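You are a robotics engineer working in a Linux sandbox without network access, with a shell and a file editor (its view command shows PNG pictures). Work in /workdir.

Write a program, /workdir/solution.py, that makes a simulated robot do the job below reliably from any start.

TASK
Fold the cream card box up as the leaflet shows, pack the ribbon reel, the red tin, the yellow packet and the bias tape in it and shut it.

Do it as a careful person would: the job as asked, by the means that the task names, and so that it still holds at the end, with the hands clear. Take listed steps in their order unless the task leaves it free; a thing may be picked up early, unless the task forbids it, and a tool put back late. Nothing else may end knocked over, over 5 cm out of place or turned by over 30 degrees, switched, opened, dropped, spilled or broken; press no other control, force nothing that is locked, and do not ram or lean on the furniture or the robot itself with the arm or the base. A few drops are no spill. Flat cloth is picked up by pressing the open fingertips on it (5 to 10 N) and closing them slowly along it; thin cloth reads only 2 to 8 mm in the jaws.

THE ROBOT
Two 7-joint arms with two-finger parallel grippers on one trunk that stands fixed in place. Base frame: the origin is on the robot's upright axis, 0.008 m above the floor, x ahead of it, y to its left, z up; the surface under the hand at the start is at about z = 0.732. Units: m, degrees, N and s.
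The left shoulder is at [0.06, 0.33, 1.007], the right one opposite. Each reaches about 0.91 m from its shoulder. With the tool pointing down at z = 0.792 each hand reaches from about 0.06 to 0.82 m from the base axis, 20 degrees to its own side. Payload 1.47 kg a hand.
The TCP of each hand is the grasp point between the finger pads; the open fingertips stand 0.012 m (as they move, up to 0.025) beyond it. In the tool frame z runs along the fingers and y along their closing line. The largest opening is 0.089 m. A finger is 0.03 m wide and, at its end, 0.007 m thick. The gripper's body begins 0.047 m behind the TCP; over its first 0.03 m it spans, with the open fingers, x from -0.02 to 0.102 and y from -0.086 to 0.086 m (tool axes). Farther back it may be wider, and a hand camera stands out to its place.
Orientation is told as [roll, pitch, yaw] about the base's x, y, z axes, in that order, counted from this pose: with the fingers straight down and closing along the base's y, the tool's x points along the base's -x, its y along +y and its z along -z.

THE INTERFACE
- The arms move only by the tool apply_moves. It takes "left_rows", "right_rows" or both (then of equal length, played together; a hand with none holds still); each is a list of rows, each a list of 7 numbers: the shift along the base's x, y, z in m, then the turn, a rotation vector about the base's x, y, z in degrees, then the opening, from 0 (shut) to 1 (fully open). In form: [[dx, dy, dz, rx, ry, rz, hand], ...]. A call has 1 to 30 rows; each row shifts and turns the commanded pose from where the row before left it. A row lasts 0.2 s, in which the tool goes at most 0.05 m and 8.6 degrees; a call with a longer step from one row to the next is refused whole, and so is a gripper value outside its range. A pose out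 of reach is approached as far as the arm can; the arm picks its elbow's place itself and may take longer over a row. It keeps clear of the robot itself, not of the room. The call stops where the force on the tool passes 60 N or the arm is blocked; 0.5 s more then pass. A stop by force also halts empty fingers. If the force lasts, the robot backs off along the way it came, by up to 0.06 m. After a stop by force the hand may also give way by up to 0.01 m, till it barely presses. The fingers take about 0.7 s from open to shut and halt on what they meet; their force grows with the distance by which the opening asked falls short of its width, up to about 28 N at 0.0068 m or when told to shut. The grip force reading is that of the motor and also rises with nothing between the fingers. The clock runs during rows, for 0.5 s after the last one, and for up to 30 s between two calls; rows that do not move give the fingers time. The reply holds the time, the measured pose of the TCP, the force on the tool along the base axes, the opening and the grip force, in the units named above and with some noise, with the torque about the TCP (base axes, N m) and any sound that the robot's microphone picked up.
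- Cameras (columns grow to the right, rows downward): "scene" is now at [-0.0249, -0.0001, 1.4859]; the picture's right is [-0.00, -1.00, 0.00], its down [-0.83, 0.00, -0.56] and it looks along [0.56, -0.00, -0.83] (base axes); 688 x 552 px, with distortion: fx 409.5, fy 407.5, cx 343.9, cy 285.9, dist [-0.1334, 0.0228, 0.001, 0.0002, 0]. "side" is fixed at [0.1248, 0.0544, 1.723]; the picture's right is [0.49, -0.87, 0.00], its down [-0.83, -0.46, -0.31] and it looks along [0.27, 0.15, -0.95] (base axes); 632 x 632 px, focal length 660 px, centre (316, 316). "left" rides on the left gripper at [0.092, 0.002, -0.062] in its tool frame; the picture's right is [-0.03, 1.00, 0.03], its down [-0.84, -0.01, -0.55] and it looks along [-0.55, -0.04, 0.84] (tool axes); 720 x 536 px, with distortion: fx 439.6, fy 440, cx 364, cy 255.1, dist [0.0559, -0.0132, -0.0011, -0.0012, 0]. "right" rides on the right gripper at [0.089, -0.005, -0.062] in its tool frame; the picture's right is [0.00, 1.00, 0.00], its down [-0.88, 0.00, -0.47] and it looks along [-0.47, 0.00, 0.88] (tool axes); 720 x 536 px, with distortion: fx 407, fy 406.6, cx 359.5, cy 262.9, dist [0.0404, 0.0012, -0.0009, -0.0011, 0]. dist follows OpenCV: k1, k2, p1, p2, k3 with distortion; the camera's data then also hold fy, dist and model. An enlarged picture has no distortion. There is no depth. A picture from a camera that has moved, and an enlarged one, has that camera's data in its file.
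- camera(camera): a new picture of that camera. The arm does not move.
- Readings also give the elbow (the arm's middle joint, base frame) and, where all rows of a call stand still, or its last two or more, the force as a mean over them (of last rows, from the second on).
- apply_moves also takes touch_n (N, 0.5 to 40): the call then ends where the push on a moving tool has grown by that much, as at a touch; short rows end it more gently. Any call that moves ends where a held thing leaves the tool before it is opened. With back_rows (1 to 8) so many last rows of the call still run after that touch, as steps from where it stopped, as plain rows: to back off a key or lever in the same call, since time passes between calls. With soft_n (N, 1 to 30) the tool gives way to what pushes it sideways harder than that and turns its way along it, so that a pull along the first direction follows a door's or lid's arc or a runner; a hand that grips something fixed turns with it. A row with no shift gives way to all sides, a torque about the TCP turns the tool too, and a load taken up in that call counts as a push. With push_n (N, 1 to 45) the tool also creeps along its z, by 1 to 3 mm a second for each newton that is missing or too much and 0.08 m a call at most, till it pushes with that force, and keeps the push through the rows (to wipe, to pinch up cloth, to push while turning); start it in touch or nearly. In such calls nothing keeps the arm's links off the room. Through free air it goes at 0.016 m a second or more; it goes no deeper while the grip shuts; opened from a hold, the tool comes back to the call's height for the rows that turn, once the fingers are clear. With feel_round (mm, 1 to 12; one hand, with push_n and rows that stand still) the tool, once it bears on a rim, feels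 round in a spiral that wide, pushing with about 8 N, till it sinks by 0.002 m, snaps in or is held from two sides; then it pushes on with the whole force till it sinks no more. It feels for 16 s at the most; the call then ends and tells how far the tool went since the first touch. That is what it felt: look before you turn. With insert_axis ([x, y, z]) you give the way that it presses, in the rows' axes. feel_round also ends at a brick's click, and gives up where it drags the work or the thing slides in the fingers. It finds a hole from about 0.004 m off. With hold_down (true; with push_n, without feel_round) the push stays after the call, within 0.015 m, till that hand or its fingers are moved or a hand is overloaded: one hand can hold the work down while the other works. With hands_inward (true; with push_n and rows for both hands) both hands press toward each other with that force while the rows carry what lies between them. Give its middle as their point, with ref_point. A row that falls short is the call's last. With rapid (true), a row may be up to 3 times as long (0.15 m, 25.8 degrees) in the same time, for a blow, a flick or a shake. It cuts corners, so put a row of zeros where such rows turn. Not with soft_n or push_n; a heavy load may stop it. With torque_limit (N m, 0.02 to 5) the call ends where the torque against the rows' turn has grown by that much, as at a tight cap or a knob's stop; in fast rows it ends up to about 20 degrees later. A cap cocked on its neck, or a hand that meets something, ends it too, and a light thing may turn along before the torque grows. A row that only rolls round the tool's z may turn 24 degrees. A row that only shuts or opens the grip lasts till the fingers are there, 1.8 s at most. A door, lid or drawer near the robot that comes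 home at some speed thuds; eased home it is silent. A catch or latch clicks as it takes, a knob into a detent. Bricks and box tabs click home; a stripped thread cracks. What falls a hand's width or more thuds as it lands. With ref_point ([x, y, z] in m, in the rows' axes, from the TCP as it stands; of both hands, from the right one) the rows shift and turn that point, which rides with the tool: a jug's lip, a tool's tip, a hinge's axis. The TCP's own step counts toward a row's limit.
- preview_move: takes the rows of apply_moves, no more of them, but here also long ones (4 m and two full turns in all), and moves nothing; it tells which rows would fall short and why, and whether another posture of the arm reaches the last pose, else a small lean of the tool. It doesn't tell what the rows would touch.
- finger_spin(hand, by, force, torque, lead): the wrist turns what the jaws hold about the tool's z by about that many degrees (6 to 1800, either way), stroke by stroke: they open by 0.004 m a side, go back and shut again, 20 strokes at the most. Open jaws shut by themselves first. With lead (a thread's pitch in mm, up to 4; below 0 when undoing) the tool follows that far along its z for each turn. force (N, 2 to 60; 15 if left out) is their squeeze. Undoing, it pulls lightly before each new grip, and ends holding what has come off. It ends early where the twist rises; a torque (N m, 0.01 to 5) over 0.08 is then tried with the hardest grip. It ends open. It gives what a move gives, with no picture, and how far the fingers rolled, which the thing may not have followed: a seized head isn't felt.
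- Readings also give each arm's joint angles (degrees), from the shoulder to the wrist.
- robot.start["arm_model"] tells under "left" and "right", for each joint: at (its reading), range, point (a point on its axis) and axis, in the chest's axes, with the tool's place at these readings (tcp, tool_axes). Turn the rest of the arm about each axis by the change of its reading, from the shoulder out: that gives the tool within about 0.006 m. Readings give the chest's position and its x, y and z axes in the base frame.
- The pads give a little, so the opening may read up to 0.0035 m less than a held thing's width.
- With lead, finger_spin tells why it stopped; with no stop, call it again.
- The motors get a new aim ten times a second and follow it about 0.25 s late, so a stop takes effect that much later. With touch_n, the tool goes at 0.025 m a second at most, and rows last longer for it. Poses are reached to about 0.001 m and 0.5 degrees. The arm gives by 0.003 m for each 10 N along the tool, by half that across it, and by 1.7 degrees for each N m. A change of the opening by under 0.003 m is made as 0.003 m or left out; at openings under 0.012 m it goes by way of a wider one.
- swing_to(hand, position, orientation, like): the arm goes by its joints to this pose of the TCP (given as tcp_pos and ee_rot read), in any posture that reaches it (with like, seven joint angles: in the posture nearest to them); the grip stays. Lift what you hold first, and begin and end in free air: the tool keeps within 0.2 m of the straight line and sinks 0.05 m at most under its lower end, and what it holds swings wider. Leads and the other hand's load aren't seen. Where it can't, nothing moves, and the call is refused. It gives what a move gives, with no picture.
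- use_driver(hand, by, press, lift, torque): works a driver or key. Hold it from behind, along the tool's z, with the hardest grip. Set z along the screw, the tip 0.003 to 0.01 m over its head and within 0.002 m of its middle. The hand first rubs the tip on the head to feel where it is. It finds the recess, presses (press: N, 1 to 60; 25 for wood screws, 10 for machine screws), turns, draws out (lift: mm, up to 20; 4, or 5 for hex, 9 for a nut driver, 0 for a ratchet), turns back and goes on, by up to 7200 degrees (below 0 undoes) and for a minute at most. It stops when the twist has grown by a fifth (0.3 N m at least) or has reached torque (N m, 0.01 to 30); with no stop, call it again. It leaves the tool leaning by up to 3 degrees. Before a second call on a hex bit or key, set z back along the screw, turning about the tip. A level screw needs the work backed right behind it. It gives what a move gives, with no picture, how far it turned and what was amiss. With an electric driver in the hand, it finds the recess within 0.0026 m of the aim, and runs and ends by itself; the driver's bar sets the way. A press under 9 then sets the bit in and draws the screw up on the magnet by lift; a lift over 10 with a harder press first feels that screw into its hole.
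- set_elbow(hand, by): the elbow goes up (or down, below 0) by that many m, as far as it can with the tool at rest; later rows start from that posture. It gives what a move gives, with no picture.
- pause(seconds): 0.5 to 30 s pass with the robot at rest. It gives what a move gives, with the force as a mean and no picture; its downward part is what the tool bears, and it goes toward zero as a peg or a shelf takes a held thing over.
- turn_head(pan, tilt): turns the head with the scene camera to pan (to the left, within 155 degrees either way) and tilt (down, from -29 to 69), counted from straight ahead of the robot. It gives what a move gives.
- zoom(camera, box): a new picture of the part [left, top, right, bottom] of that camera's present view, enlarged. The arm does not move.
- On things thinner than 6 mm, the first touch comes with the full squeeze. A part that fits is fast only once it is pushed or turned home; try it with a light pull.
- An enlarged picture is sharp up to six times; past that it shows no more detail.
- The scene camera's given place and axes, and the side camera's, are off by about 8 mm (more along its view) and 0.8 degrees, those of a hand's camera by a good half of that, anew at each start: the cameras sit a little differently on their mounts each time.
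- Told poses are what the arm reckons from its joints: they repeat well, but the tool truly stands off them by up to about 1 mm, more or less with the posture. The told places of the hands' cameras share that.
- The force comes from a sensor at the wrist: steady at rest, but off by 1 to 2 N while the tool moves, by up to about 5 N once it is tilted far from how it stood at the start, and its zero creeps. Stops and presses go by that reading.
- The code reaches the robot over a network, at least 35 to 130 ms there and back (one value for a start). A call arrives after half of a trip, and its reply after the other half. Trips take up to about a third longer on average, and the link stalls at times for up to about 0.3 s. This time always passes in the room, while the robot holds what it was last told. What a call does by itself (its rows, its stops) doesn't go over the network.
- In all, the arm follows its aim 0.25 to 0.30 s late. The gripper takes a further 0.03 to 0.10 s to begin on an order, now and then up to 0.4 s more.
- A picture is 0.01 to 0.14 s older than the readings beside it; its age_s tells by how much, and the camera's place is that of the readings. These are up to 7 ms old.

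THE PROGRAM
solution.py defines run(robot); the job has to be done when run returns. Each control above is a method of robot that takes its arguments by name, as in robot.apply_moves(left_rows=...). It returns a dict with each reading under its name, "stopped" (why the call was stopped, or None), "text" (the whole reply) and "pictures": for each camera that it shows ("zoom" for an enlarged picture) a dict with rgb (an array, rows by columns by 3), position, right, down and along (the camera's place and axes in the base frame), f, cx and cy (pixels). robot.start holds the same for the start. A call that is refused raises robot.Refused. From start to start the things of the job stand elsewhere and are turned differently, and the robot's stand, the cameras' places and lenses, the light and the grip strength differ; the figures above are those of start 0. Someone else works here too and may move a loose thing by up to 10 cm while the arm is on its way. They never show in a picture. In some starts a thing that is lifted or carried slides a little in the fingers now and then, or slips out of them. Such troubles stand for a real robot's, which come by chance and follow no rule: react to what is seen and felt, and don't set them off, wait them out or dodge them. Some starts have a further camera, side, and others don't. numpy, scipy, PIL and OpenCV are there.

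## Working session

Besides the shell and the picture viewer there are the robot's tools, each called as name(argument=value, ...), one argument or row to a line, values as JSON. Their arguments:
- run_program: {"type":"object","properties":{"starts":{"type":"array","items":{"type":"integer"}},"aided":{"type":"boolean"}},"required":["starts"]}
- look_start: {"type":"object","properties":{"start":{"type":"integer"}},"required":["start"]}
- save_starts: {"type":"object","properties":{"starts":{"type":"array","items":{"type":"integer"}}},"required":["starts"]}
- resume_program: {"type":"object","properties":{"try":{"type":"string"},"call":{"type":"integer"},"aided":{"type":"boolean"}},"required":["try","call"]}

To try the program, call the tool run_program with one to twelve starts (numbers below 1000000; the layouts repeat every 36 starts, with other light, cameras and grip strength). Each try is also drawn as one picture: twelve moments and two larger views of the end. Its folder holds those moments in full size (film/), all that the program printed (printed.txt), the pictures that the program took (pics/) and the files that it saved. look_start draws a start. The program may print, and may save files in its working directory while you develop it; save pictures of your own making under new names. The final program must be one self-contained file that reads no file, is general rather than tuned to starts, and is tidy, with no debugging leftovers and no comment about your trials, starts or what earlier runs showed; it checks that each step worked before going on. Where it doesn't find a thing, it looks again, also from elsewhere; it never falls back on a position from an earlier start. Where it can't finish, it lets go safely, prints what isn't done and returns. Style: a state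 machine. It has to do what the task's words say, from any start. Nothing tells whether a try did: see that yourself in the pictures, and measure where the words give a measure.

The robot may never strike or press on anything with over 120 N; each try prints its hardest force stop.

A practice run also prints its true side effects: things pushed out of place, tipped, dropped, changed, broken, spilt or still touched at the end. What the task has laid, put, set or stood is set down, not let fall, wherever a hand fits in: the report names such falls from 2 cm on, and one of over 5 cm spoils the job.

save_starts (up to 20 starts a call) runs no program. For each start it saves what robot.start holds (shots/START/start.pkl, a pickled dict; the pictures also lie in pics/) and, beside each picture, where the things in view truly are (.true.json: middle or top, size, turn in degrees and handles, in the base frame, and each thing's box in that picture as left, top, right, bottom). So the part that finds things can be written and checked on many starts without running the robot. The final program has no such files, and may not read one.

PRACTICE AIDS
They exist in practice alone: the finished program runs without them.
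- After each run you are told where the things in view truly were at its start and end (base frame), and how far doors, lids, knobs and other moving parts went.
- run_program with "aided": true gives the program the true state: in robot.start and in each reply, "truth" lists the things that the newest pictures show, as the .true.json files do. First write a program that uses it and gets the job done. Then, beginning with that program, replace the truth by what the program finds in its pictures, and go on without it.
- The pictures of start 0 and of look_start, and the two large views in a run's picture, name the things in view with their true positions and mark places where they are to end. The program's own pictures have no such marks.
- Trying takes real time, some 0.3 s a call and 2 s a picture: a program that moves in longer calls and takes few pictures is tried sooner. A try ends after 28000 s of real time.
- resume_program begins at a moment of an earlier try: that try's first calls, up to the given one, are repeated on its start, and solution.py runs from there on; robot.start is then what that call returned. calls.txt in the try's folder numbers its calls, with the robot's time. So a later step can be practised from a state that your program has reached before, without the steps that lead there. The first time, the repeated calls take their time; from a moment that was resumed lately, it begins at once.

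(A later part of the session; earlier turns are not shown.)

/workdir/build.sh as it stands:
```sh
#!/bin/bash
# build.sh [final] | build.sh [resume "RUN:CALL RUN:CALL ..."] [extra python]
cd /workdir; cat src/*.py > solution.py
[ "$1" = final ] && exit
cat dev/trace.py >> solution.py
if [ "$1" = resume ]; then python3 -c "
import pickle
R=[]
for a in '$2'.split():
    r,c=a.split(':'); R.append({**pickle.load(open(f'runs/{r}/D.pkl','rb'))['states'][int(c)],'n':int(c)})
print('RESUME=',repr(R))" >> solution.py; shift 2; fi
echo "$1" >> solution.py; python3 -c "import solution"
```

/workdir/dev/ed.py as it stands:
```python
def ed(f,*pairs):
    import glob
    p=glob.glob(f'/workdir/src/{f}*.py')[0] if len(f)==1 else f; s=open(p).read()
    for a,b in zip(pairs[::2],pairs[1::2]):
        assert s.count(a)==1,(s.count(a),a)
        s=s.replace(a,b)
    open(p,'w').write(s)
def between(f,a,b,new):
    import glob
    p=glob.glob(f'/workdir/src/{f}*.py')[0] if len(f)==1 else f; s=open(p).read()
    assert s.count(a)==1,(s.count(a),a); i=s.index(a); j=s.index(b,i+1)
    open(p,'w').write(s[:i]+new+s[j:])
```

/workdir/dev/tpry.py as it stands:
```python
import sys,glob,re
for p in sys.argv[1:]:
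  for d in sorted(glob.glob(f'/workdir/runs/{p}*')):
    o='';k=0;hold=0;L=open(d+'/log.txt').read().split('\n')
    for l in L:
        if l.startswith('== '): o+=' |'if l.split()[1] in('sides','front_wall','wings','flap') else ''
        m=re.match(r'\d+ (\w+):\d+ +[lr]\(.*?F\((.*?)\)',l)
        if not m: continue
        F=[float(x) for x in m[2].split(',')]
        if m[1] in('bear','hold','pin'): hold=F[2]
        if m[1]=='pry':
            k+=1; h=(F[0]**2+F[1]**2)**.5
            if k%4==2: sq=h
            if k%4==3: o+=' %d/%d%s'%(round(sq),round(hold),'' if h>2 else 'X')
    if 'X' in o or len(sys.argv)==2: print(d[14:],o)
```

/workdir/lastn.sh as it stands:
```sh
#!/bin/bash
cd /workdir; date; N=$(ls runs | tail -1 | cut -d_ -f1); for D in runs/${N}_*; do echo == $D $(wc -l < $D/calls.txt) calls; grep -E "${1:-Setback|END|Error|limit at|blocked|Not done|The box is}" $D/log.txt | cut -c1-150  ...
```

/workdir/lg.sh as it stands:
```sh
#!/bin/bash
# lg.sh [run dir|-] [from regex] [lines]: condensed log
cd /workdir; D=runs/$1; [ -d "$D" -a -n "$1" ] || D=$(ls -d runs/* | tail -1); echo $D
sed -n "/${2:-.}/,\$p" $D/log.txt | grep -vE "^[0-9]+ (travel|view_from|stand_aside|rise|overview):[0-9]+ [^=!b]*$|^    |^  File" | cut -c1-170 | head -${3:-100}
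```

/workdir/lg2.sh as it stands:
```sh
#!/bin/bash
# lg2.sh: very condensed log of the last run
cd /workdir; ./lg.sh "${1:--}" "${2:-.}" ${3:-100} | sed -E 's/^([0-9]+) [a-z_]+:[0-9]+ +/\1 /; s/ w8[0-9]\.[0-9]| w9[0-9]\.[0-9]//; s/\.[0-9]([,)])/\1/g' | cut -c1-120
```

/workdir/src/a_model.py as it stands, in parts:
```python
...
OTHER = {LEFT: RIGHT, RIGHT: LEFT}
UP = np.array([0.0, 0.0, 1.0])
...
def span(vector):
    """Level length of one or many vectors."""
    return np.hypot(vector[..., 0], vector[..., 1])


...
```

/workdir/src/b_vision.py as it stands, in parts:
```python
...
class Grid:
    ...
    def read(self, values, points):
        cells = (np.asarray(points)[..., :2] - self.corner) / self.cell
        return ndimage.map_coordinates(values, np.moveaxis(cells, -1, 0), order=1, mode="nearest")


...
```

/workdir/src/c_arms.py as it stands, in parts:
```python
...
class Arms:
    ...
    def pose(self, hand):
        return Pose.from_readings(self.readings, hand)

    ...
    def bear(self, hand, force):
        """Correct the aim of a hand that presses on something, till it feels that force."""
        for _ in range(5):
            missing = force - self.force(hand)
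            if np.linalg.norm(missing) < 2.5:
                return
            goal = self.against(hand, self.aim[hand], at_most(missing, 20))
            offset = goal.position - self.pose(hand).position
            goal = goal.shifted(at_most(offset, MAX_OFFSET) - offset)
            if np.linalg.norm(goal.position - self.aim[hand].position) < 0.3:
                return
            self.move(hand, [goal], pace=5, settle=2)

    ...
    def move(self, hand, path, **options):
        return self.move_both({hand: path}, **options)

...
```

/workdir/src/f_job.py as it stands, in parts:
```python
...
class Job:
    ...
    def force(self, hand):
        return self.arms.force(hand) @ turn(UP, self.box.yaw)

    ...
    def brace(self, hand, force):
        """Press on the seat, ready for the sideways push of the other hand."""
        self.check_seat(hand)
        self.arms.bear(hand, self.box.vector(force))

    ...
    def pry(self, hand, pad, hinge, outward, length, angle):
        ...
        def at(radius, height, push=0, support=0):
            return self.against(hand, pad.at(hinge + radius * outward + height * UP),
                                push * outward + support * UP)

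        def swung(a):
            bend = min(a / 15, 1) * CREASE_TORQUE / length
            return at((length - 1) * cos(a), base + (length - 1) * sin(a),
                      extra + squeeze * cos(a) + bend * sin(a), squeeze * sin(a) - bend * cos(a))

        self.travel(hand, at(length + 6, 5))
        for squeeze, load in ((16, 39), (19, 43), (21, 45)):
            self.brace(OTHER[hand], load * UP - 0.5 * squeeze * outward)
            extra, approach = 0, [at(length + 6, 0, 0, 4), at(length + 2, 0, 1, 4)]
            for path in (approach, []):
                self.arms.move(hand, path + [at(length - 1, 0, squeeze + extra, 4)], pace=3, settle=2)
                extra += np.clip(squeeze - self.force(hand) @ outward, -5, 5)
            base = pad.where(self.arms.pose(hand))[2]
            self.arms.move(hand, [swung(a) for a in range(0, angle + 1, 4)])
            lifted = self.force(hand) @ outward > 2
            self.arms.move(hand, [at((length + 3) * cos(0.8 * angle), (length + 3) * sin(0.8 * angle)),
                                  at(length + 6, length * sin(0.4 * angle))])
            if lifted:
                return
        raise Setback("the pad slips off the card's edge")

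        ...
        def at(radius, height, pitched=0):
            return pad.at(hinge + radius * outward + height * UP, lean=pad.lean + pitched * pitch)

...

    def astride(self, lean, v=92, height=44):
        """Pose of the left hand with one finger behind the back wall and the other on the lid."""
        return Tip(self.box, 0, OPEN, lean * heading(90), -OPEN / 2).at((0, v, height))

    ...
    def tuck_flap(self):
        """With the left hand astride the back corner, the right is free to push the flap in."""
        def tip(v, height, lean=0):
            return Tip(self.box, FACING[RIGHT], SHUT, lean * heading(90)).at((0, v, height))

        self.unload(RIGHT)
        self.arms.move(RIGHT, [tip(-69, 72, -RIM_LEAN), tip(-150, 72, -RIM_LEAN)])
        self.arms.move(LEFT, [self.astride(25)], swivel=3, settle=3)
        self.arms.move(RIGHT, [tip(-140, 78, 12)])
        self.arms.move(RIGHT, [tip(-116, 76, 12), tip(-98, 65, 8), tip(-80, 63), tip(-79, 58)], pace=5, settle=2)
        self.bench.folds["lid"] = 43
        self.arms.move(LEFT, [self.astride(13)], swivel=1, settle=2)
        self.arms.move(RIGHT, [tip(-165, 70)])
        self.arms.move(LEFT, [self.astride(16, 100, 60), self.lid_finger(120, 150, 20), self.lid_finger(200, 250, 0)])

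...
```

```bash
cd /workdir && for r in 102_start200 102_start207; do grep -B13 -A12 "Setback in packing" runs/$r/log.txt | grep -E "items |pick:" | cut -c1-130 | sed -n '1,4p;11,14p'; done; python3 - <<'E'
exec(open('/workdir/dev/ed.py').read())
between('f','''        for squeeze, load in ((16, 39)''','''            base = pad.where''','''        for squeeze, load in ((15, 36), (18, 40), (21, 44)):
            self.arms.move(hand, [at(length + 6, 0, 0, 4), at(length + 2, 0, 1, 4)], pace=3)
            self.brace(OTHER[hand], load * UP - squeeze / 2 * outward)
            extra = 0
            for _ in range(2):
                self.arms.move(hand, [at(length - 1, 0, squeeze + extra, 4)], pace=3, settle=2)
                extra += np.clip(squeeze - self.force(hand) @ outward, -5, 5)
''')
ed('c','''till it feels that force."""
        for _ in range(5):
            missing = force - self.force(hand)
            if np.linalg.norm(missing) < 2.5:''','''till it feels that force or slides."""
        start = self.pose(hand).position
        for _ in range(5):
            missing = force - self.force(hand)
            if np.linalg.norm(missing) < 2.5 or span(self.pose(hand).position - start) > 1.5:''')
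ed('f','lean, v=92, height=44','lean, v=89, height=44','tip(-80, 63), tip(-79, 58)','tip(-78, 63), tip(-77, 58)')
E
./build.sh resume "102_start202:15 102_start206:318" ""
```

```text
  # items  tape(-38,-211|69x35 e1) tin(51,-217|45x45 e1)
282 pick:1494  r(-37.6,-211.4,32.5) w60.0 F(0.1,0.6,-0.4)
283 pick:1495  r(-37.8,-211.2,7.5) w60.0 F(-0.2,0.4,-0.4)
284 pick:1500  r(-38.0,-211.1,3.7) w30.7 F(-0.2,0.5,-0.4)
291 pick:1500  r(-38.0,-211.1,3.4) w20.9 F(-0.3,0.5,-0.4)
292 pick:1505  r(-38.0,-211.1,7.3) w58.9 F(-0.3,0.5,-0.4)
  # items  reel(27,40|53x53 e0)
  # items  tape(-155,-88|67x34 e0)
309 pick:1494  r(-154.9,-88.6,32.9) w58.8 F(0.2,-0.3,0.3)
310 pick:1495  r(-154.4,-88.4,8.0) w58.8 F(0.5,0.1,0.6)
311 pick:1500  r(-154.4,-88.5,4.4) w29.7 F(0.4,0.2,0.7)
318 pick:1500  r(-154.4,-88.5,4.1) w19.5 F(0.3,0.1,0.7)
319 pick:1505  r(-154.4,-88.5,7.7) w57.6 F(0.3,0.1,0.7)
  # items  reel(28,40|50x50 e2) tape(-170,-3|67x34 e2)Traceback (most recent call last):
  File "<stdin>", line 18, in <module>
  File "<string>", line 5, in ed
AssertionError: (2, 'lean, v=92, height=44')
```

resume_program(
  try="102_start202",
  call=15,
  aided=true,
)

```text
start 202: the program ran to its end; ended at 710 s after 348 calls; force stops 0; side effects: none; picture: runs/103_start202/film.png
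truly, at the start (base frame, m): cream card box middle [0.445, 0.124, 0.734], turned -7.0 degrees; ribbon reel middle [0.332, -0.173, 0.742], turned -69.0 degrees; cream card box inside top [0.445, 0.126, 0.736], turned -7.0 degrees; red tin middle [0.593, -0.119, 0.741], turned 35.0 degrees; yellow packet middle [0.392, -0.145, 0.741], turned -53.0 degrees; bias tape middle [0.491, -0.148, 0.741], turned -74.0 degrees; cream card box front wall middle [0.432, 0.016, 0.734], turned to -0.0 degrees (shut 90.0, open 0.0); cream card box right side middle [0.557, 0.111, 0.734], turned to -0.0 degrees (shut 90.0, open 0.0); cream card box back wall middle [0.457, 0.231, 0.734], turned to -0.0 degrees (shut 90.0, open 0.0); cream card box left side middle [0.332, 0.137, 0.734], turned to -0.0 degrees (shut 90.0, open 0.0); cream card box wall top middle [0.429, -0.013, 0.734], turned to -0.0 degrees (shut 90.0, open 0.0); cream card box right front ear middle [0.545, 0.004, 0.734], turned to -0.0 degrees (shut 90.0, open 0.0); cream card box left front ear middle [0.32, 0.03, 0.734], turned to -0.0 degrees (shut 90.0, open 0.0); cream card box right back ear middle [0.569, 0.218, 0.734], turned to 0.0 degrees (shut 90.0, open 0.0); cream card box inner wall middle [0.426, -0.043, 0.734], turned to -0.0 degrees (shut 90.0, open 0.0); cream card box left back ear middle [0.345, 0.244, 0.734], turned to 0.0 degrees (shut 90.0, open 0.0)
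truly, at the end (base frame, m): cream card box middle [0.412, 0.091, 0.734], turned 6.0 degrees; ribbon reel middle [0.332, -0.173, 0.742], turned -69.0 degrees; cream card box inside top [0.411, 0.093, 0.736], turned 6.0 degrees; red tin middle [0.593, -0.119, 0.741], turned 35.0 degrees; yellow packet middle [0.419, -0.208, 0.741], turned -71.0 degrees; bias tape middle [0.482, -0.131, 0.741], turned -74.0 degrees; cream card box wall top middle [0.419, 0.013, 0.787], turned to 85.4 degrees (shut 90.0, open 0.0); cream card box front wall middle [0.419, 0.01, 0.761], turned to 89.5 degrees (shut 90.0, open 0.0); cream card box inner wall middle [0.419, 0.017, 0.762], turned to 93.8 degrees (shut 90.0, open 0.0); cream card box right front ear middle [0.476, 0.019, 0.761], turned to 89.6 degrees (shut 90.0, open 0.0); cream card box left front ear middle [0.362, 0.008, 0.761], turned to 89.6 degrees (shut 90.0, open 0.0); cream card box right side middle [0.498, 0.1, 0.761], turned to 89.2 degrees (shut 90.0, open 0.0); cream card box left side middle [0.325, 0.083, 0.761], turned to 89.1 degrees (shut 90.0, open 0.0); cream card box lid flap middle [0.382, 0.392, 0.75], turned to 48.0 degrees (shut 90.0, open 0.0); cream card box right back ear middle [0.461, 0.174, 0.761], turned to 91.5 degrees (shut 90.0, open 0.0); cream card box left back ear middle [0.347, 0.163, 0.761], turned to 90.5 degrees (shut 90.0, open 0.0)
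truly, parts that move: cream card box front wall turns from 90 (shut) to 0 (open) degrees: -0 at the start, -0 to 90.8 on the way, 89.5 at the end; cream card box right side turns from 90 (shut) to 0 (open) degrees: -0 at the start, -0 to 149.6 on the way, 89.2 at the end; cream card box back wall turns from 90 (shut) to 0 (open) degrees: -0 at the start, -0.1 to 0.4 on the way, -0 at the end; cream card box left side turns from 90 (shut) to 0 (open) degrees: -0 at the start, -0 to 146.8 on the way, 89.1 at the end; cream card box wall top turns from 90 (shut) to 0 (open) degrees: -0 at the start, -0 to 89.6 on the way, 85.4 at the end; cream card box right front ear turns from 90 (shut) to 0 (open) degrees: -0 at the start, -39.2 to 172 on the way, 89.6 at the end; cream card box left front ear turns from 90 (shut) to 0 (open) degrees: -0 at the start, -27.9 to 170.3 on the way, 89.6 at the end; cream card box right back ear turns from 90 (shut) to 0 (open) degrees: 0 at the start, -39.2 to 172 on the way, 91.5 at the end
```

```bash
cd /workdir && ./lastn.sh; python3 dev/tpry.py 103; ./lg2.sh - . 45 | grep -v "  #" | cut -c1-100
```

```text
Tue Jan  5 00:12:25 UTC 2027
== runs/103_start202 363 calls
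      1 Setback in rolling the inner wall into its slots: the tabs did not click into their slots.
      5 Setback in folding up the back wall and the lid: the fingers slide off the front wall.
      1 Not done: folding up the back wall and the lid, packing the items, shutting the lid.
      1 END Sr=89 Sl=89 EFr=90 EFl=90 EBr=92 EBl=90 F=90 T=85 I=94 B=-0 L=0 Wr=92 Wl=91 Fl=48
103_start202  | 11/34 8/36 | 1/36 8/37X | 13/34 13/37 | 3/34
runs/103_start202
== sides call 15 t 37.2
16 r(-1,-199,130) w0.0 F(-0,-0,0) box(-1,0,-0,0)
21 r(-1,-28,9) w0.0 F(-0,-2,18) box(-1,2,-0,0)
22 r(-1,-28,9) w0.0 F(0,-1,33)
23 r(-1,-28,9) w0.0 F(-0,-1,36)
27 l(102,15,117) F(-0,0,0) box(-1,0,-0,0)
29 l(98,15,2) F(1,0,3)
30 r(1,-32,10) w0.0 F(-2,1,33) box(2,-1,0,0)
31 l(93,16,1) F(10,1,5) box(-1,-1,1,0)
32 l(92,17,1) F(11,2,6) box(-2,-1,1,0)
33 l(73,18,37) F(12,4,7) Sr=44 box(-5,-2,2,0)
34 l(101,14,19) F(-0,0,0) Sr=18 box(1,-2,1,0)
35 l(40,15,45) F(2,-1,-1) Sr=94 box(1,-1,2,0)
36 l(8,14,26) F(6,-0,12) Sr=146 EFr=-26 EBr=-26 box(-0,-1,2,0)
37 pause l(7,14,25) F(5,0,12) r(1,-32,9) w0.0 F(-3,0,33) Sr=150 EFr=-39 EBr=-39
38 l(61,15,42) F(-0,0,0) Sr=88 EFr=-18 EBr=-18
42 l(-102,15,117) F(-0,0,0) box(-1,-0,-0,0)
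44 l(-100,15,1) F(-7,2,12)
45 r(-1,-31,9) w0.0 F(5,-0,36)
46 l(-94,14,1) F(-12,1,6) box(-0,-0,-0,0)
47 l(-93,14,1) F(-14,1,7) box(0,-0,-0,0)
48 l(-75,15,39) F(-10,2,5) Sl=46 box(3,-1,-1,0)
49 l(-102,15,19) F(-0,0,0) Sl=18 box(-1,0,-1,0)
50 l(-41,14,43) F(-4,-0,-0) Sl=92 box(0,0,-2,0)
51 l(-9,14,27) F(-7,-1,13) Sl=146 EFl=-25 EBl=-25
52 pause l(-8,14,27) F(-6,-1,11) r(-1,-30,9) w0.0 F(5,1,35) EFl=-28 EBl=-28 box(1,0,-2,0)
53 l(-60,15,42) F(-0,0,0) Sl=87 EFl=-13 EBl=-13 box(-0,0,-2,0)
== back_ears call 55 t 118.3
56 l(137,132,104) w0.0 F(-0,0,0) box(-2,0,-0,0)
57 l(138,131,9) w0.0 F(-0,0,0) box(-3,0,-0,0)
58 l(57,102,17) w0.0 F(-0,0,0) EBr=75
59 l(86,47,22) w60.0 F(-1,0,0) Sr=82 EBr=147
60 l(85,47,22) w12.8 F(-3,0,2) EBr=172 box(-2,0,-0,0)
61 l(46,47,40) w79.6 F(-0,0,0) Sr=90 EBr=92
62 l(51,47,100) w79.6 F(-0,0,0)
63 l(-0,128,178) F(-0,0,0) box(-3,0,-0,0)
66 l(-138,133,105) w0.0 F(-0,0,0) box(-1,0,-0,0)
```

```bash
cd /workdir && wc -l src/*.py && grep -n "def astride\|def lid_finger" src/f_job.py && cat src/f_job.py
```

```text
  142 src/a_model.py
  316 src/b_vision.py
  227 src/c_arms.py
  119 src/d_plan.py
  157 src/e_eyes.py
  654 src/f_job.py
 1615 total
426:    def lid_finger(self, v, height, lean):
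616:    def astride(self, lean, v=92, height=44):
620:    def astride(self, lean, v=92, height=44):


# ---------------------------------------------------------------- the job

WALL_TOP = 57
EAR_SPLAY = -13
SET_TIME = 8
CREASE_TORQUE = 210
RIM_LOAD, RIM_LEAN = 22, 38
TABS = 2
SLOTS = {REEL: (28, 40), TAPE: (-39, 33), TIN: (-33, -37), PACKET: (37, -31)}


class State(Enum):
    SURVEY = "finding the blank and the items"
    PLACE_BLANK = "laying the blank within reach"
    SIDES = "folding up the sides"
    BACK_EARS = "folding in the back ears"
    FRONT_EARS = "folding in the front ears"
    FRONT_WALL = "folding up the front wall"
    INNER_WALL = "rolling the inner wall into its slots"
    PLACE_TRAY = "bringing the lid within reach"
    WINGS = "folding up the lid's wings"
    FLAP = "folding up the lid's flap"
    BACK_WALL = "folding up the back wall and the lid"
    PACK = "packing the items"
    SHUT = "shutting the lid"
    DONE = "done"


class Job:
    """The state machine: each state's method does a step, checks it and names the next state."""

    def __init__(self, robot):
        self.arms = Arms(robot)
        self.bench = Bench(self.arms)
        self.seats = {}
        self.shunned = {name: [] for name in SLOTS}
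        self.effort = 1.0

    @property
    def box(self):
        return self.bench.box

    def run(self, state=State.SURVEY):
        setbacks, upset = Counter(), False
        while state is not State.DONE:
            try:
                if upset:
                    self.recover(state)
                self.effort = 1 + 0.15 * min(setbacks[state], 2)
                state, upset = getattr(self, state.name.lower())(), False
            except Setback as setback:
                print(f"Setback in {state.value}: {setback}.")
                setbacks[state] += 1
                upset = True
                if setbacks[state] > (8 if state is State.PACK else 4):
                    return self.give_up(state)
        print("The box is folded, packed and shut.")

    def recover(self, state):
        self.let_go()
        if state is State.SURVEY:
            self.bench.turn_head()
        else:
            self.bench.find_again()

    def give_up(self, state):
        with contextlib.suppress(Setback):
            self.let_go()
        states = list(State)
        print("Not done:", ", ".join(left.value for left in states[states.index(state):-1]) + ".")

    def let_go(self):
        """Set down what is held, take the load off the box and draw the hands up and apart."""
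        if self.arms.carrying:
            self.set_down(self.arms.aim[RIGHT].position[2] - self.box.z)
        for hand in HANDS:
            self.unload(hand)
        for hand in HANDS:
            above = self.arms.aim[hand].no_lower_than(self.box.z + 260)
            self.arms.move(hand, [above.shifted(20 * heading(self.box.yaw + FACING[hand]))], pace=20)
            self.arms.resync(hand)

    # ------------------------------------------------------------ shared moves

    def travel(self, hand, goal):
        self.arms.travel(hand, goal, self.box.z + CLEAR_HEIGHT)

    def against(self, hand, pose, force):
        return self.arms.against(hand, pose, self.box.vector(force))

    def force(self, hand):
        return self.arms.force(hand) @ turn(UP, self.box.yaw)

    def hold(self, hand, v, lean, load, height):
        """Press the box down with shut fingers on its middle line, leaning away from the other hand."""
        tip = Tip(self.box, FACING[hand], SHUT, lean * heading(FACING[hand]))
        seat = tip.at((0, v, height + 13 * sin(lean)))
        self.travel(hand, seat.shifted(5 * UP))
        self.seats[hand] = seat
        self.arms.move(hand, [self.against(hand, seat, load * UP)], pace=5, settle=2)

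    def off_seat(self, hand):
        return (self.arms.pose(hand).position - self.seats[hand].position) @ turn(UP, self.box.yaw)

    def check_seat(self, hand):
        if abs(self.off_seat(hand)[2]) > 4:
            raise Setback("the holding hand is not on the box")

    def brace(self, hand, force):
        """Press on the seat, ready for the sideways push of the other hand."""
        self.check_seat(hand)
        self.arms.bear(hand, self.box.vector(force))

    def unload(self, hand):
        if hand in self.seats:
            self.arms.move(hand, [self.seats.pop(hand)], pace=5, settle=2)

    def pin(self, hand, v, lean, watch):
        """Hold the box with one hand while the other watches that it is where it should be."""
        self.bench.locate(OTHER[hand], watch)
        aimed_at = self.box.point((0, v, 0))
        self.hold(hand, v, lean, 18, CARD)
        self.brace(hand, 36 * UP)
        self.bench.locate(OTHER[hand], watch)
        if span(self.box.point((0, v, 0)) - aimed_at) > 8:
            raise Setback("the box moved before it was held")

    def withdraw(self, hand, v):
        self.unload(hand)
        self.travel(hand, Tip(self.box, FACING[hand]).at((0, v, CLEAR_HEIGHT)))

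    # ------------------------------------------------------------ folding

    def pry(self, hand, pad, hinge, outward, length, angle):
        """Push a pad on a flat panel's edge, toward its crease, and swing it up by friction.

        The crease then keeps the edge high enough for a finger to get under it.
        Where the pad slips off, it pushes harder.
        """
        def at(radius, height, push=0, support=0):
            return self.against(hand, pad.at(hinge + radius * outward + height * UP),
                                push * outward + support * UP)

        def swung(a):
            bend = min(a / 15, 1) * CREASE_TORQUE / length
            return at((length - 1) * cos(a), base + (length - 1) * sin(a),
                      extra + squeeze * cos(a) + bend * sin(a), squeeze * sin(a) - bend * cos(a))

        self.travel(hand, at(length + 6, 5))
        for squeeze, load in ((15, 36), (18, 40), (21, 44)):
            self.arms.move(hand, [at(length + 6, 0, 0, 4), at(length + 2, 0, 1, 4)], pace=3)
            self.brace(OTHER[hand], load * UP - squeeze / 2 * outward)
            extra = 0
            for _ in range(2):
                self.arms.move(hand, [at(length - 1, 0, squeeze + extra, 4)], pace=3, settle=2)
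                extra += np.clip(squeeze - self.force(hand) @ outward, -5, 5)
            base = pad.where(self.arms.pose(hand))[2]
            self.arms.move(hand, [swung(a) for a in range(0, angle + 1, 4)])
            lifted = self.force(hand) @ outward > 2
            self.arms.move(hand, [at((length + 3) * cos(0.8 * angle), (length + 3) * sin(0.8 * angle)),
                                  at(length + 6, length * sin(0.4 * angle))])
            if lifted:
                return
        raise Setback("the pad slips off the card's edge")

    def fold_up(self, name, along, length, overfold=None):
        """Stand a panel up with the left hand.  An overfold (angle, force) makes it stay upright."""
        panel = PANELS[name]
        outward = heading(panel.outward)
        facing = 0 if panel.outward == 90 else 90
        hinge = np.array([*panel.hinge, 0]) + along * heading(facing)
        pad = Tip(self.box, facing, OPEN, 3 * outward, OPEN / 2 * sin(facing - panel.outward))
        pitch = 15 * heading(facing) if overfold else UPRIGHT
        lever = length - 12

        def at(radius, height, pitched=0):
            return pad.at(hinge + radius * outward + height * UP, lean=pad.lean + pitched * pitch)

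        def on_face(a, gap=0):
            return at(lever * cos(a) + 1.5 * sin(a), 1.5 + gap + lever * sin(a) - 1.5 * cos(a), 1)

        if self.bench.folds.get(name, 0) < 15:
            self.pry(LEFT, pad, hinge, outward, length, 48)
        else:
            self.travel(LEFT, at(length + 6, 15))
        self.arms.move(LEFT, [at(length + 5, length * sin(18) - 12)]
                       + [at((length - 6) * cos(a), (length - 6) * sin(a) - 10) for a in (20, 30, 40)]
                       + [at(length * cos(a) - 3, length * sin(a) - 10.5, (a - 40) / 50)
                          for a in range(50, 91, 10)], settle=2)
        if self.force(LEFT) @ outward < 1.8:
            raise Setback("the panel did not come up")
        if overfold:
            top, press = overfold
            self.arms.move(LEFT, [self.against(LEFT, on_face(a), np.interp(a, (133, top), (5, press * self.effort))
                                               * (sin(a) * outward - cos(a) * UP))
                                  for a in (100, 110, 120, 128, *np.linspace(134, top, 4))], settle=2)
            self.arms.call("pause", seconds=SET_TIME)
            self.arms.move(LEFT, [on_face(a, 2) for a in range(top, 59, -10)])
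        else:
            self.arms.move(LEFT, [at(length, 35)])

    def fold_ear(self, hand, su, sv):
        """Sweep an ear round its corner and pinch it against its side, so that it stays in.

        That makes the side sag, so the outer finger stands it upright again.
        """
        tip = Tip(self.box, FACING[hand])

        def at(inward, beyond, opening, height=22):
            return tip.at((su * (86.5 - inward), sv * (78.2 + beyond), height), opening=opening)

        self.travel(hand, at(-52, 55, SHUT, 9))
        self.arms.move(hand, [at(44 * sin(a) - 14, 44 * cos(a) + 16, SHUT, 9 + 8 * sin(a))
                              for a in range(0, 79, 13)], pace=10, settle=2)
        self.arms.move(hand, [at(20, 25, 20), at(10, 25, 40)] + [at(0, 25, 60)] * 3 + [at(0, -30, 60)],
                       pace=10, settle=2)
        self.arms.move(hand, [at(0, -30, opening) for opening in (45, 30, 20, 12)], settle=2)
        self.arms.move(hand, [at(0, -30, opening) for opening in (30, 45, 60, 80, 80)]
                       + [at(36, -30, 80, 40), at(40, -30, 80, 40)], pace=8, settle=2)
        self.arms.move(hand, [at(34, -30, 80, 42), at(34, -30, 80, 100)], pace=20)

    def survey(self):
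        self.bench.survey()
        return State.PLACE_BLANK

    def place_blank(self):
        place = self.make_room(TRAY_STAGE, LID_STAGE)
        if place != self.box:
            self.withdraw(RIGHT, -200)
            self.bench.locate(LEFT, 130)
            self.carry_blank(place)
            self.bench.locate(LEFT, 130)
            self.check_place(place)
        return State.SIDES

    def sides(self):
        self.withdraw(RIGHT, -200)
        self.pin(RIGHT, -30, 29, watch=130)
        for su in (FAR, NEAR):
            if self.bench.folds.get(("side", su), 0) < 80:
                self.fold_up(("side", su), 16, 53.2, overfold=(146, 17))
                self.bench.folds.update({("ear", su, sv): EAR_SPLAY for sv in (BACK, FRONT)})
                self.bench.check_fold(("side", su), 80, LEFT, 130)
        return State.BACK_EARS

    def back_ears(self):
        if RIGHT not in self.seats:
            self.pin(RIGHT, -30, 29, watch=130)
        self.fold_ears(LEFT, BACK)
        self.withdraw(RIGHT, -200)
        return State.FRONT_EARS

    def front_ears(self):
        self.hold_for_front()
        self.fold_ears(RIGHT, FRONT)
        return State.FRONT_WALL

    def fold_ears(self, hand, sv):
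        for su in (FAR, NEAR):
            if self.bench.folds.get(("ear", su, sv), 0) < 80:
                self.fold_ear(hand, su, sv)
                self.bench.check_fold(("ear", su, sv), 80, hand, 130 * sv)

    def hold_for_front(self):
        if LEFT not in self.seats:
            self.pin(LEFT, 45, 20, watch=-130)

    def front_wall(self):
        """Raise the front wall; it is too long to pry, so its last panel is pried first."""
        self.hold_for_front()
        outward = heading(-90)
        pad = Tip(self.box, 0, OPEN, 3 * outward, OPEN / 2)

        def at(radius, angle, drop):
            return pad.at((0, -81.5 - radius * cos(angle), radius * sin(angle) - drop))

        if "inner" not in self.bench.folds:
            self.pry(RIGHT, pad, 138 * outward, outward, 54.2, 56)
            self.bench.folds["inner"] = 20
        else:
            self.travel(RIGHT, at(116, 0, -2))
        self.arms.move(RIGHT, [at(116, 0, -2)] * 2 + [at(103, a, 12) for a in range(10, 81, 5)], settle=2)
        loaded = self.force(RIGHT)
        self.arms.move(RIGHT, [at(116, a, 0) for a in (60, 45, 30)], settle=2)
        if np.linalg.norm(loaded - self.force(RIGHT)) < 1:
            raise Setback("the front wall did not come up")
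        self.bench.folds.update(front=25, rim=3)
        return State.INNER_WALL

    def inner_wall(self):
        self.hold_for_front()
        if self.bench.folds["inner"] < 45:
            self.roll_wall()
            self.latch_wall(NEAR)
        elif self.arms.clicks < TABS:
            self.roll_wall_again()
            self.latch_wall(FAR)
        self.withdraw(LEFT, 200)
        return State.PLACE_TRAY

    def low_finger(self, v, height, push=0, press=0, side=NEAR):
        """Pose of the open right hand, canted to one side so that its other finger clears the walls."""
        finger = Tip(self.box, 9 * side - 90, OPEN, 32 * heading(90 - 81 * side), -48 * side)
        return self.against(RIGHT, finger.at((8 * side, v, height)), (0, push, press))

    def roll_wall(self):
        """Push the front wall upright, fold its rim, and roll its inner part down behind the ears."""
        def rolling(edge, rim, inner, lever):
            """The fingertip's back or front edge on the inner wall, with the creases at these angles."""
            slope, force = rim + inner, CREASE_TORQUE / (lever + 5)
            return self.low_finger(-81.5 + 6.7 * sin(rim) + lever * sin(slope) - 1.5 * cos(slope) - 15 * edge,
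                                   56.6 + 6.7 * cos(rim) + lever * cos(slope) + 1.5 * sin(slope),
                                   -force * cos(slope - 15), force * sin(slope - 15))

        self.travel(RIGHT, self.low_finger(-220, 28))
        self.arms.move(RIGHT, [self.low_finger(-98 - 90 * cos(a), 3 + 90 * sin(a)) for a in range(20, 71, 10)]
                       + [self.low_finger(-98, 84)] + [rolling(BACK, a, 48, 16) for a in (15, 25, 35)],
                       pace=10, settle=2)
        if np.linalg.norm(self.force(RIGHT)) < 1.5:
            raise Setback("the finger missed the wall")
        self.bench.folds.update(front=45, rim=10, inner=25)
        self.arms.move(RIGHT, [rolling(BACK, 38, 52, 16), rolling(FRONT, 40, 52, 14)]
                       + [rolling(FRONT, *step) for step in np.linspace((42, 58, 43), (50, 116, 40), 7)], pace=4)

    def roll_wall_again(self):
        """Worked creases are limp, so one finger holds the wall upright while the other rolls."""
        def straddle(heel, toe):
            gap = np.subtract(toe, heel)
            return Tip(self.box, 0, span(gap), bearing(gap) * heading(-90)).at((0, *(heel + gap / 2)))

        def pivot(angle):
< truncated lines 345-370 >
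...3, 11, 0), settle=3)
        for push in (13, 15, 17):
            bear_on((9, push, 7), settle=3)
            bear_on((8, push - 1, 30), (7, push - 4, 42), settle=10)
            if self.arms.clicks >= TABS:
                self.bench.folds.update(front=90, rim=90, inner=90)
                self.arms.move(RIGHT, [self.low_finger(v, height, side=side)
                                       for v, height in ((-59, 9), (-55, 20), (-50, 70))], pace=5)
                return
        raise Setback("the tabs did not click into their slots")

    def place_tray(self):
        place = self.make_room(LID_STAGE)
        if place != self.box:
            self.bench.locate(RIGHT, -130)
            self.draw_tray(place)
            self.bench.locate(RIGHT, -130)
            self.check_place(place)
        return State.WINGS

    def wings(self):
        self.pin(RIGHT, 168, 29, watch=310)
        for su in (FAR, NEAR):
            if self.bench.folds.get(("wing", su), 0) < 85:
                self.fold_up(("wing", su), 214, 45, overfold=(151, 5))
                self.bench.check_fold(("wing", su), 85, LEFT, 310)
        self.unload(RIGHT)
        return State.FLAP

    def flap(self):
        """The flap is left springy, so that it will bear on the front wall and keep the lid shut."""
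        self.pin(RIGHT, 146, 25, watch=310)
        self.fold_up("flap", 0, 45)
        self.bench.folds["flap"] = 45
        self.withdraw(LEFT, 310)
        self.withdraw(RIGHT, -100)
        return State.BACK_WALL

    def back_wall(self):
        """Raise the lid by its flap, then slide onto it and push on till the back wall stands.

        Both spring back far enough to leave room for packing.
        """
        def under_flap(wall, lid, flap, along):
            lid, flap = wall + lid, wall + lid + flap
            return self.lid_finger(
                81.6 + 52.9 * cos(wall) + 153.2 * cos(lid) + along * cos(flap) + 1.5 * sin(flap),
                1.5 + 52.9 * sin(wall) + 153.2 * sin(lid) + along * sin(flap) - 1.5 * cos(flap), 20)

        def on_lid(along, slope, lean):
            return self.lid_finger(82 - along * cos(slope), 54.4 + along * sin(slope), lean)

        self.hold_rim()
        self.travel(LEFT, self.lid_finger(335, 14, 20))
        self.arms.move(LEFT, [self.lid_finger(312, 14, 20)]
                       + [under_flap(a, min(a, 12), 52, 20) for a in (2, 5, 10, 15, 20, 25, 30)])
        self.check_seat(RIGHT)
        self.arms.move(LEFT, [under_flap(a, 15, 60, 18) for a in range(35, 86, 5)], settle=3)
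        self.bench.folds.update(back=45, lid=18)
        self.arms.move(LEFT, [on_lid(167, *step) for step in ((70, 29), (65, 38), (60, 47), (56, 55), (54, 61))],
                       settle=2)
        self.arms.move(LEFT, [on_lid(136, 54, 57)], pace=10, settle=8)
        self.arms.move(LEFT, [self.lid_finger(220, 150, 57), self.lid_finger(280, 190, 0)], pace=15)
        self.withdraw(RIGHT, -100)
        self.bench.check_lid()
        return State.PACK

    def lid_finger(self, v, height, lean):
        """Pose for the outer face of the left hand's leading finger."""
        return Tip(self.box, 0, OPEN, lean * heading(90), 51).at((0, v, height))

    def hold_rim(self):
        """Hold the box by the front wall's narrow rim; where the fingers slide off, aim the other way."""
        self.bench.locate(RIGHT, -130)
        v = -68
        for _ in range(4):
            self.hold(RIGHT, v, RIM_LEAN, RIM_LOAD, WALL_TOP)
            if abs(self.off_seat(RIGHT)[2]) < 2.5:
                self.brace(RIGHT, RIM_LOAD * UP)
            _, slid, risen = self.off_seat(RIGHT)
            if abs(risen) < 2.5:
                return
            self.unload(RIGHT)
            v -= 3 * np.sign(slid)
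        raise Setback("the fingers slide off the front wall")

    # ------------------------------------------------------------ moving the box

    def make_room(self, *stages):
        """Choose the box's place for the first stage, and park the items that are in its way."""
        bench, moves, start = self.bench, [], self.box
        for stage in stages:
            place = choose_place(stage, start, bench.room, bench.items.values())
            moves.append((stage, start, place))
            start = place
        clear = np.min([clearance(*move, WORKSPACE.xy) for move in moves], axis=0)
        for name in SLOTS:
            item = bench.items[name]
            if clearance(*moves[0], item.centre) < item.length / 2 + 5:
                self.arms.stand_aside(LEFT)
                self.park(name, self.pick(name), clear)
        return moves[0][2]

    def way_to(self, place):
        steps = max(span(np.subtract(place, self.box)) / 8, abs(place.yaw - self.box.yaw) / 2, 1)
        return [self.box.toward(place, share) for share in np.linspace(0, 1, int(steps) + 2)[1:]]

    def check_place(self, place):
        if span(np.subtract(place, self.box)) > 15 or abs(place.yaw - self.box.yaw) > 5:
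            raise Setback("the box did not follow the hand")

    def carry_blank(self, place):
        """Clamp the flat blank lightly between a pad of each hand, edge to edge, and slide it."""
        edges = {LEFT: np.array([-123, 138.1, 0]), RIGHT: np.array([-83, -192.2, 0])}
        outward = {hand: heading(FACING[hand]) for hand in HANDS}
        pads = {hand: Tip(self.box, 0, OPEN, 3 * outward[hand], -OPEN / 2 * outward[hand][1]) for hand in HANDS}

        def play(steps, **options):
            self.arms.move_both({hand: [
                self.arms.against(hand, pads[hand].at(edges[hand] + gap * outward[hand] + height * UP, frame=box),
                                  box.vector(push * outward[hand] + support * UP))
                for box, gap, height, push, support in steps] for hand in HANDS}, **options)

        for hand in HANDS:
            self.travel(hand, pads[hand].at(edges[hand] + 5 * outward[hand] + 6 * UP))
        play([(self.box, 5, 0, 0, 4)] * 3 + [(self.box, 2, 0, 1, 3), (self.box, -0.5, 0, 6, 3)], pace=3, settle=3)
        for lift in (1.2, 1):
            edges = {hand: pads[hand].where(self.arms.pose(hand)) for hand in HANDS}
            play([(self.box, 0, lift, 5.5, 0)], settle=3)
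        way = self.way_to(place)
        for first in range(0, len(way), 6):
            if min(self.force(hand) @ outward[hand] for hand in HANDS) < 1.5:
                raise Setback("the blank is not between the pads")
            play([(box, 0, 0.5, 5.5, 0) for box in way[first:first + 6]], settle=2)
            self.bench.box = way[first:first + 6][-1]
        play([(place, 0, 0.5, 0, 0), (place, 4, 0.5, 0, 0), (place, 5, 12, 0, 0)], pace=4)

    def draw_tray(self, place):
        """Take the tray by its front wall and slide it."""
        tip, grip = Tip(self.box, 0, 6), (0, -78, 35)
        self.travel(RIGHT, tip.at(grip, opening=40))
        self.arms.move(RIGHT, [tip.at(grip)], settle=4)
        if self.arms.pose(RIGHT).opening < 6.5:
            self.arms.move(RIGHT, [tip.at(grip, opening=40)], settle=2)
            raise Setback("the front wall is not in the fingers")
        self.arms.move(RIGHT, [tip.at(grip, frame=box) for box in self.way_to(place)], settle=1)
        self.bench.box = place
        self.arms.move(RIGHT, [tip.at(grip, frame=place, opening=40)], settle=2)

    # ------------------------------------------------------------ moving the items

    def plan_grasp(self, name, former=None):
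        bench = self.bench
        return choose_grasp(bench.items[name], bench.others(name), bench.room, bench.from_walls,
                            self.shunned[name], former)

    def home_in(self, name):
        """Hover over an item, till it is seen to lie right under the fingers."""
        bench, grasp = self.bench, None
        view = bench.view_from(RIGHT, bench.items[name].centre + 120 * UP, self.plan_grasp(name).facing)
        for _ in range(5):
            seen = name in bench.measure_items(view)
            if not seen:
                self.shunned[name] += [grasp.facing] if grasp else []
                bench.spot_items(bench.overview(), [name])
            grasp = self.plan_grasp(name, grasp)
            hover, aim = grasp.at(bench.items[name].centre + 60 * UP), self.arms.aim[RIGHT]
            if seen and np.linalg.norm(hover.position - aim.position) < 4 and abs(wrap(hover.facing - aim.facing)) < 8:
                return grasp
            self.travel(RIGHT, hover)
            view = bench.view(RIGHT)
        raise Setback(f"the {name} cannot be seen from close by")

    def pick(self, name):
        grasp = self.home_in(name)
        low = grasp.at(self.bench.items[name].centre)
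        self.arms.move(RIGHT, [low.shifted(25 * UP)], pace=20)
        if self.arms.move(RIGHT, [low], pace=5, touch_n=7):
            self.shunned[name] += [grasp.facing, grasp.facing + 180]
            raise Setback(f"the fingers met something beside the {name}")
        # Packets would crush in a hard grip, and the jaws make small steps only from wider open.
        for opening in grasp.width - np.arange(4, 15, 1.5):
            self.arms.move(RIGHT, [low._replace(opening=opening + slack) for slack in (4, 4, 4, 0)], settle=3)
            if self.arms.grip(RIGHT) > (8 if name in ROUND else 3.5):
                self.arms.carrying = True
                self.shunned[name].clear()
                return grasp
        self.arms.move(RIGHT, [low], settle=2)
        raise Setback(f"the {name} is not in the fingers")

    def carry(self, name, grasp, spot, facing):
        """Carry the held item low, but over the box's walls, to a spot, and set it down."""
        item, start, path = self.bench.items[name], self.arms.aim[RIGHT], []
        goal = grasp._replace(facing=facing, opening=start.opening).at(spot)
        for pose in [start] * 2 + self.arms.track(RIGHT, [goal], 20, 8):
            over_box = outside([(90, -85, 335)], self.box, pose.position) < item.length / 2 + 45
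            path.append(pose.shifted(UP * (WALL_TOP + 12 if over_box and "front" in self.bench.folds else 32)))
        self.arms.move(RIGHT, path, pace=20, settle=1)
        if self.arms.grip(RIGHT) < 1:
            raise Setback(f"the {name} slipped out of the fingers")
        self.set_down(path[-1].position[2] - goal.position[2] + 4)
        self.bench.items[name] = item._replace(centre=spot, yaw=item.yaw + facing - grasp.facing)

    def set_down(self, depth):
        """Lower the held item till it stands on something, and open just enough to leave it."""
        aim = self.arms.aim[RIGHT]
        self.arms.carrying = False
        if self.arms.grip(RIGHT) >= 1:
            self.arms.move(RIGHT, [aim.shifted(-depth * UP)], pace=5, touch_n=4)
            loose = self.arms.aim[RIGHT]._replace(opening=self.arms.pose(RIGHT).opening + 9)
            self.arms.move(RIGHT, [loose], settle=3)
            self.arms.move(RIGHT, [loose.shifted(70 * UP)], pace=20)

    def park(self, name, grasp, clear):
        """Set the held item down on a free spot, turned so that it is easy to take again."""
        item = self.bench.items[name]
        spot = choose_parking(item, self.bench.others(name), self.bench.room, clear)
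        spin = 0 if name in ROUND else wrap(bearing(spot - SHOULDER[RIGHT]) - 90 - item.yaw, 180)
        self.carry(name, grasp, spot, allowed_facing(RIGHT, spot, grasp.facing + spin))

    def is_packed(self, name):
        """Whether an item lies in the box, clear of where the wings and the flap will go."""
        item = self.bench.items[name]
        lining, _ = along_outline(np.array([(80, -67, 0), (80, 76, 0), (-80, 76, 0), (-80, -67, 0)]))
        return self.bench.in_box(item) and item.distance(self.box.point(lining)).min() > 0

    def pack(self):
        """Move one item; the state comes again till a look into the box shows all four."""
        bench = self.bench
        seen = bench.measure_items(bench.locate(RIGHT, -60))
        unsure = [name for name in SLOTS if self.is_packed(name) and name not in seen]
        if unsure:
            bench.spot_items(bench.overview(), unsure)
        name = next((name for name in SLOTS if not self.is_packed(name)), None)
        if name is None:
            return State.SHUT
        grasp = self.pick(name)
        if grasp.pitch or grasp.width > bench.items[name].width:
            self.park(name, grasp, clearance(LID_STAGE, self.box, self.box, WORKSPACE.xy))
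        else:
            self.carry(name, grasp, self.box.point((*SLOTS[name], CARD)), self.box.yaw + FACING[RIGHT])
        return State.PACK

    # ------------------------------------------------------------ shutting

    def shut(self):
        """The left hand tips the lid over and lowers it while the right tucks the flap in."""
        self.hold_rim()
        self.tip_lid()
        self.tuck_flap()
        self.press_lid()
        if self.bench.measure_items(self.bench.view_over(RIGHT, -60)):
            raise Setback("the lid sprang open")
        for hand in HANDS:
            self.arms.stand_aside(hand)
        return State.DONE

    def astride(self, lean, v=92, height=44):
        """Pose of the left hand with one finger behind the back wall and the other on the lid."""
        return Tip(self.box, 0, OPEN, lean * heading(90), -OPEN / 2).at((0, v, height))

    def astride(self, lean, v=92, height=44):
        """Pose of the left hand with one finger behind the back wall and the other on the lid."""
        return Tip(self.box, 0, OPEN, lean * heading(90), -OPEN / 2).at((0, v, height))

    def tip_lid(self):
        self.travel(LEFT, self.astride(62, 290))
        if self.arms.move(LEFT, [self.astride(62), self.astride(38)], pace=8, swivel=3, settle=3, touch_n=10):
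            raise Setback("the lid is caught on a wall")
        self.check_seat(RIGHT)

    def tuck_flap(self):
        """With the left hand astride the back corner, the right is free to push the flap in."""
        def tip(v, height, lean=0):
            return Tip(self.box, FACING[RIGHT], SHUT, lean * heading(90)).at((0, v, height))

        self.unload(RIGHT)
        self.arms.move(RIGHT, [tip(-69, 72, -RIM_LEAN), tip(-150, 72, -RIM_LEAN)])
        self.arms.move(LEFT, [self.astride(25)], swivel=3, settle=3)
        self.arms.move(RIGHT, [tip(-140, 78, 12)])
        self.arms.move(RIGHT, [tip(-116, 76, 12), tip(-98, 65, 8), tip(-80, 63), tip(-79, 58)], pace=5, settle=2)
        self.bench.folds["lid"] = 43
        self.arms.move(LEFT, [self.astride(13)], swivel=1, settle=2)
        self.arms.move(RIGHT, [tip(-165, 70)])
        self.arms.move(LEFT, [self.astride(16, 100, 60), self.lid_finger(120, 150, 20), self.lid_finger(200, 250, 0)])

    def press_lid(self):
        tip = Tip(self.box, FACING[RIGHT])
        self.travel(RIGHT, tip.at((0, -50, 80)))
        self.arms.move(RIGHT, [tip.at((0, -50, WALL_TOP - 3))], pace=5, settle=10)
        if self.force(RIGHT)[2] > 10:
            raise Setback("the lid does not go down")


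def run(robot):
    Job(robot).run()
```

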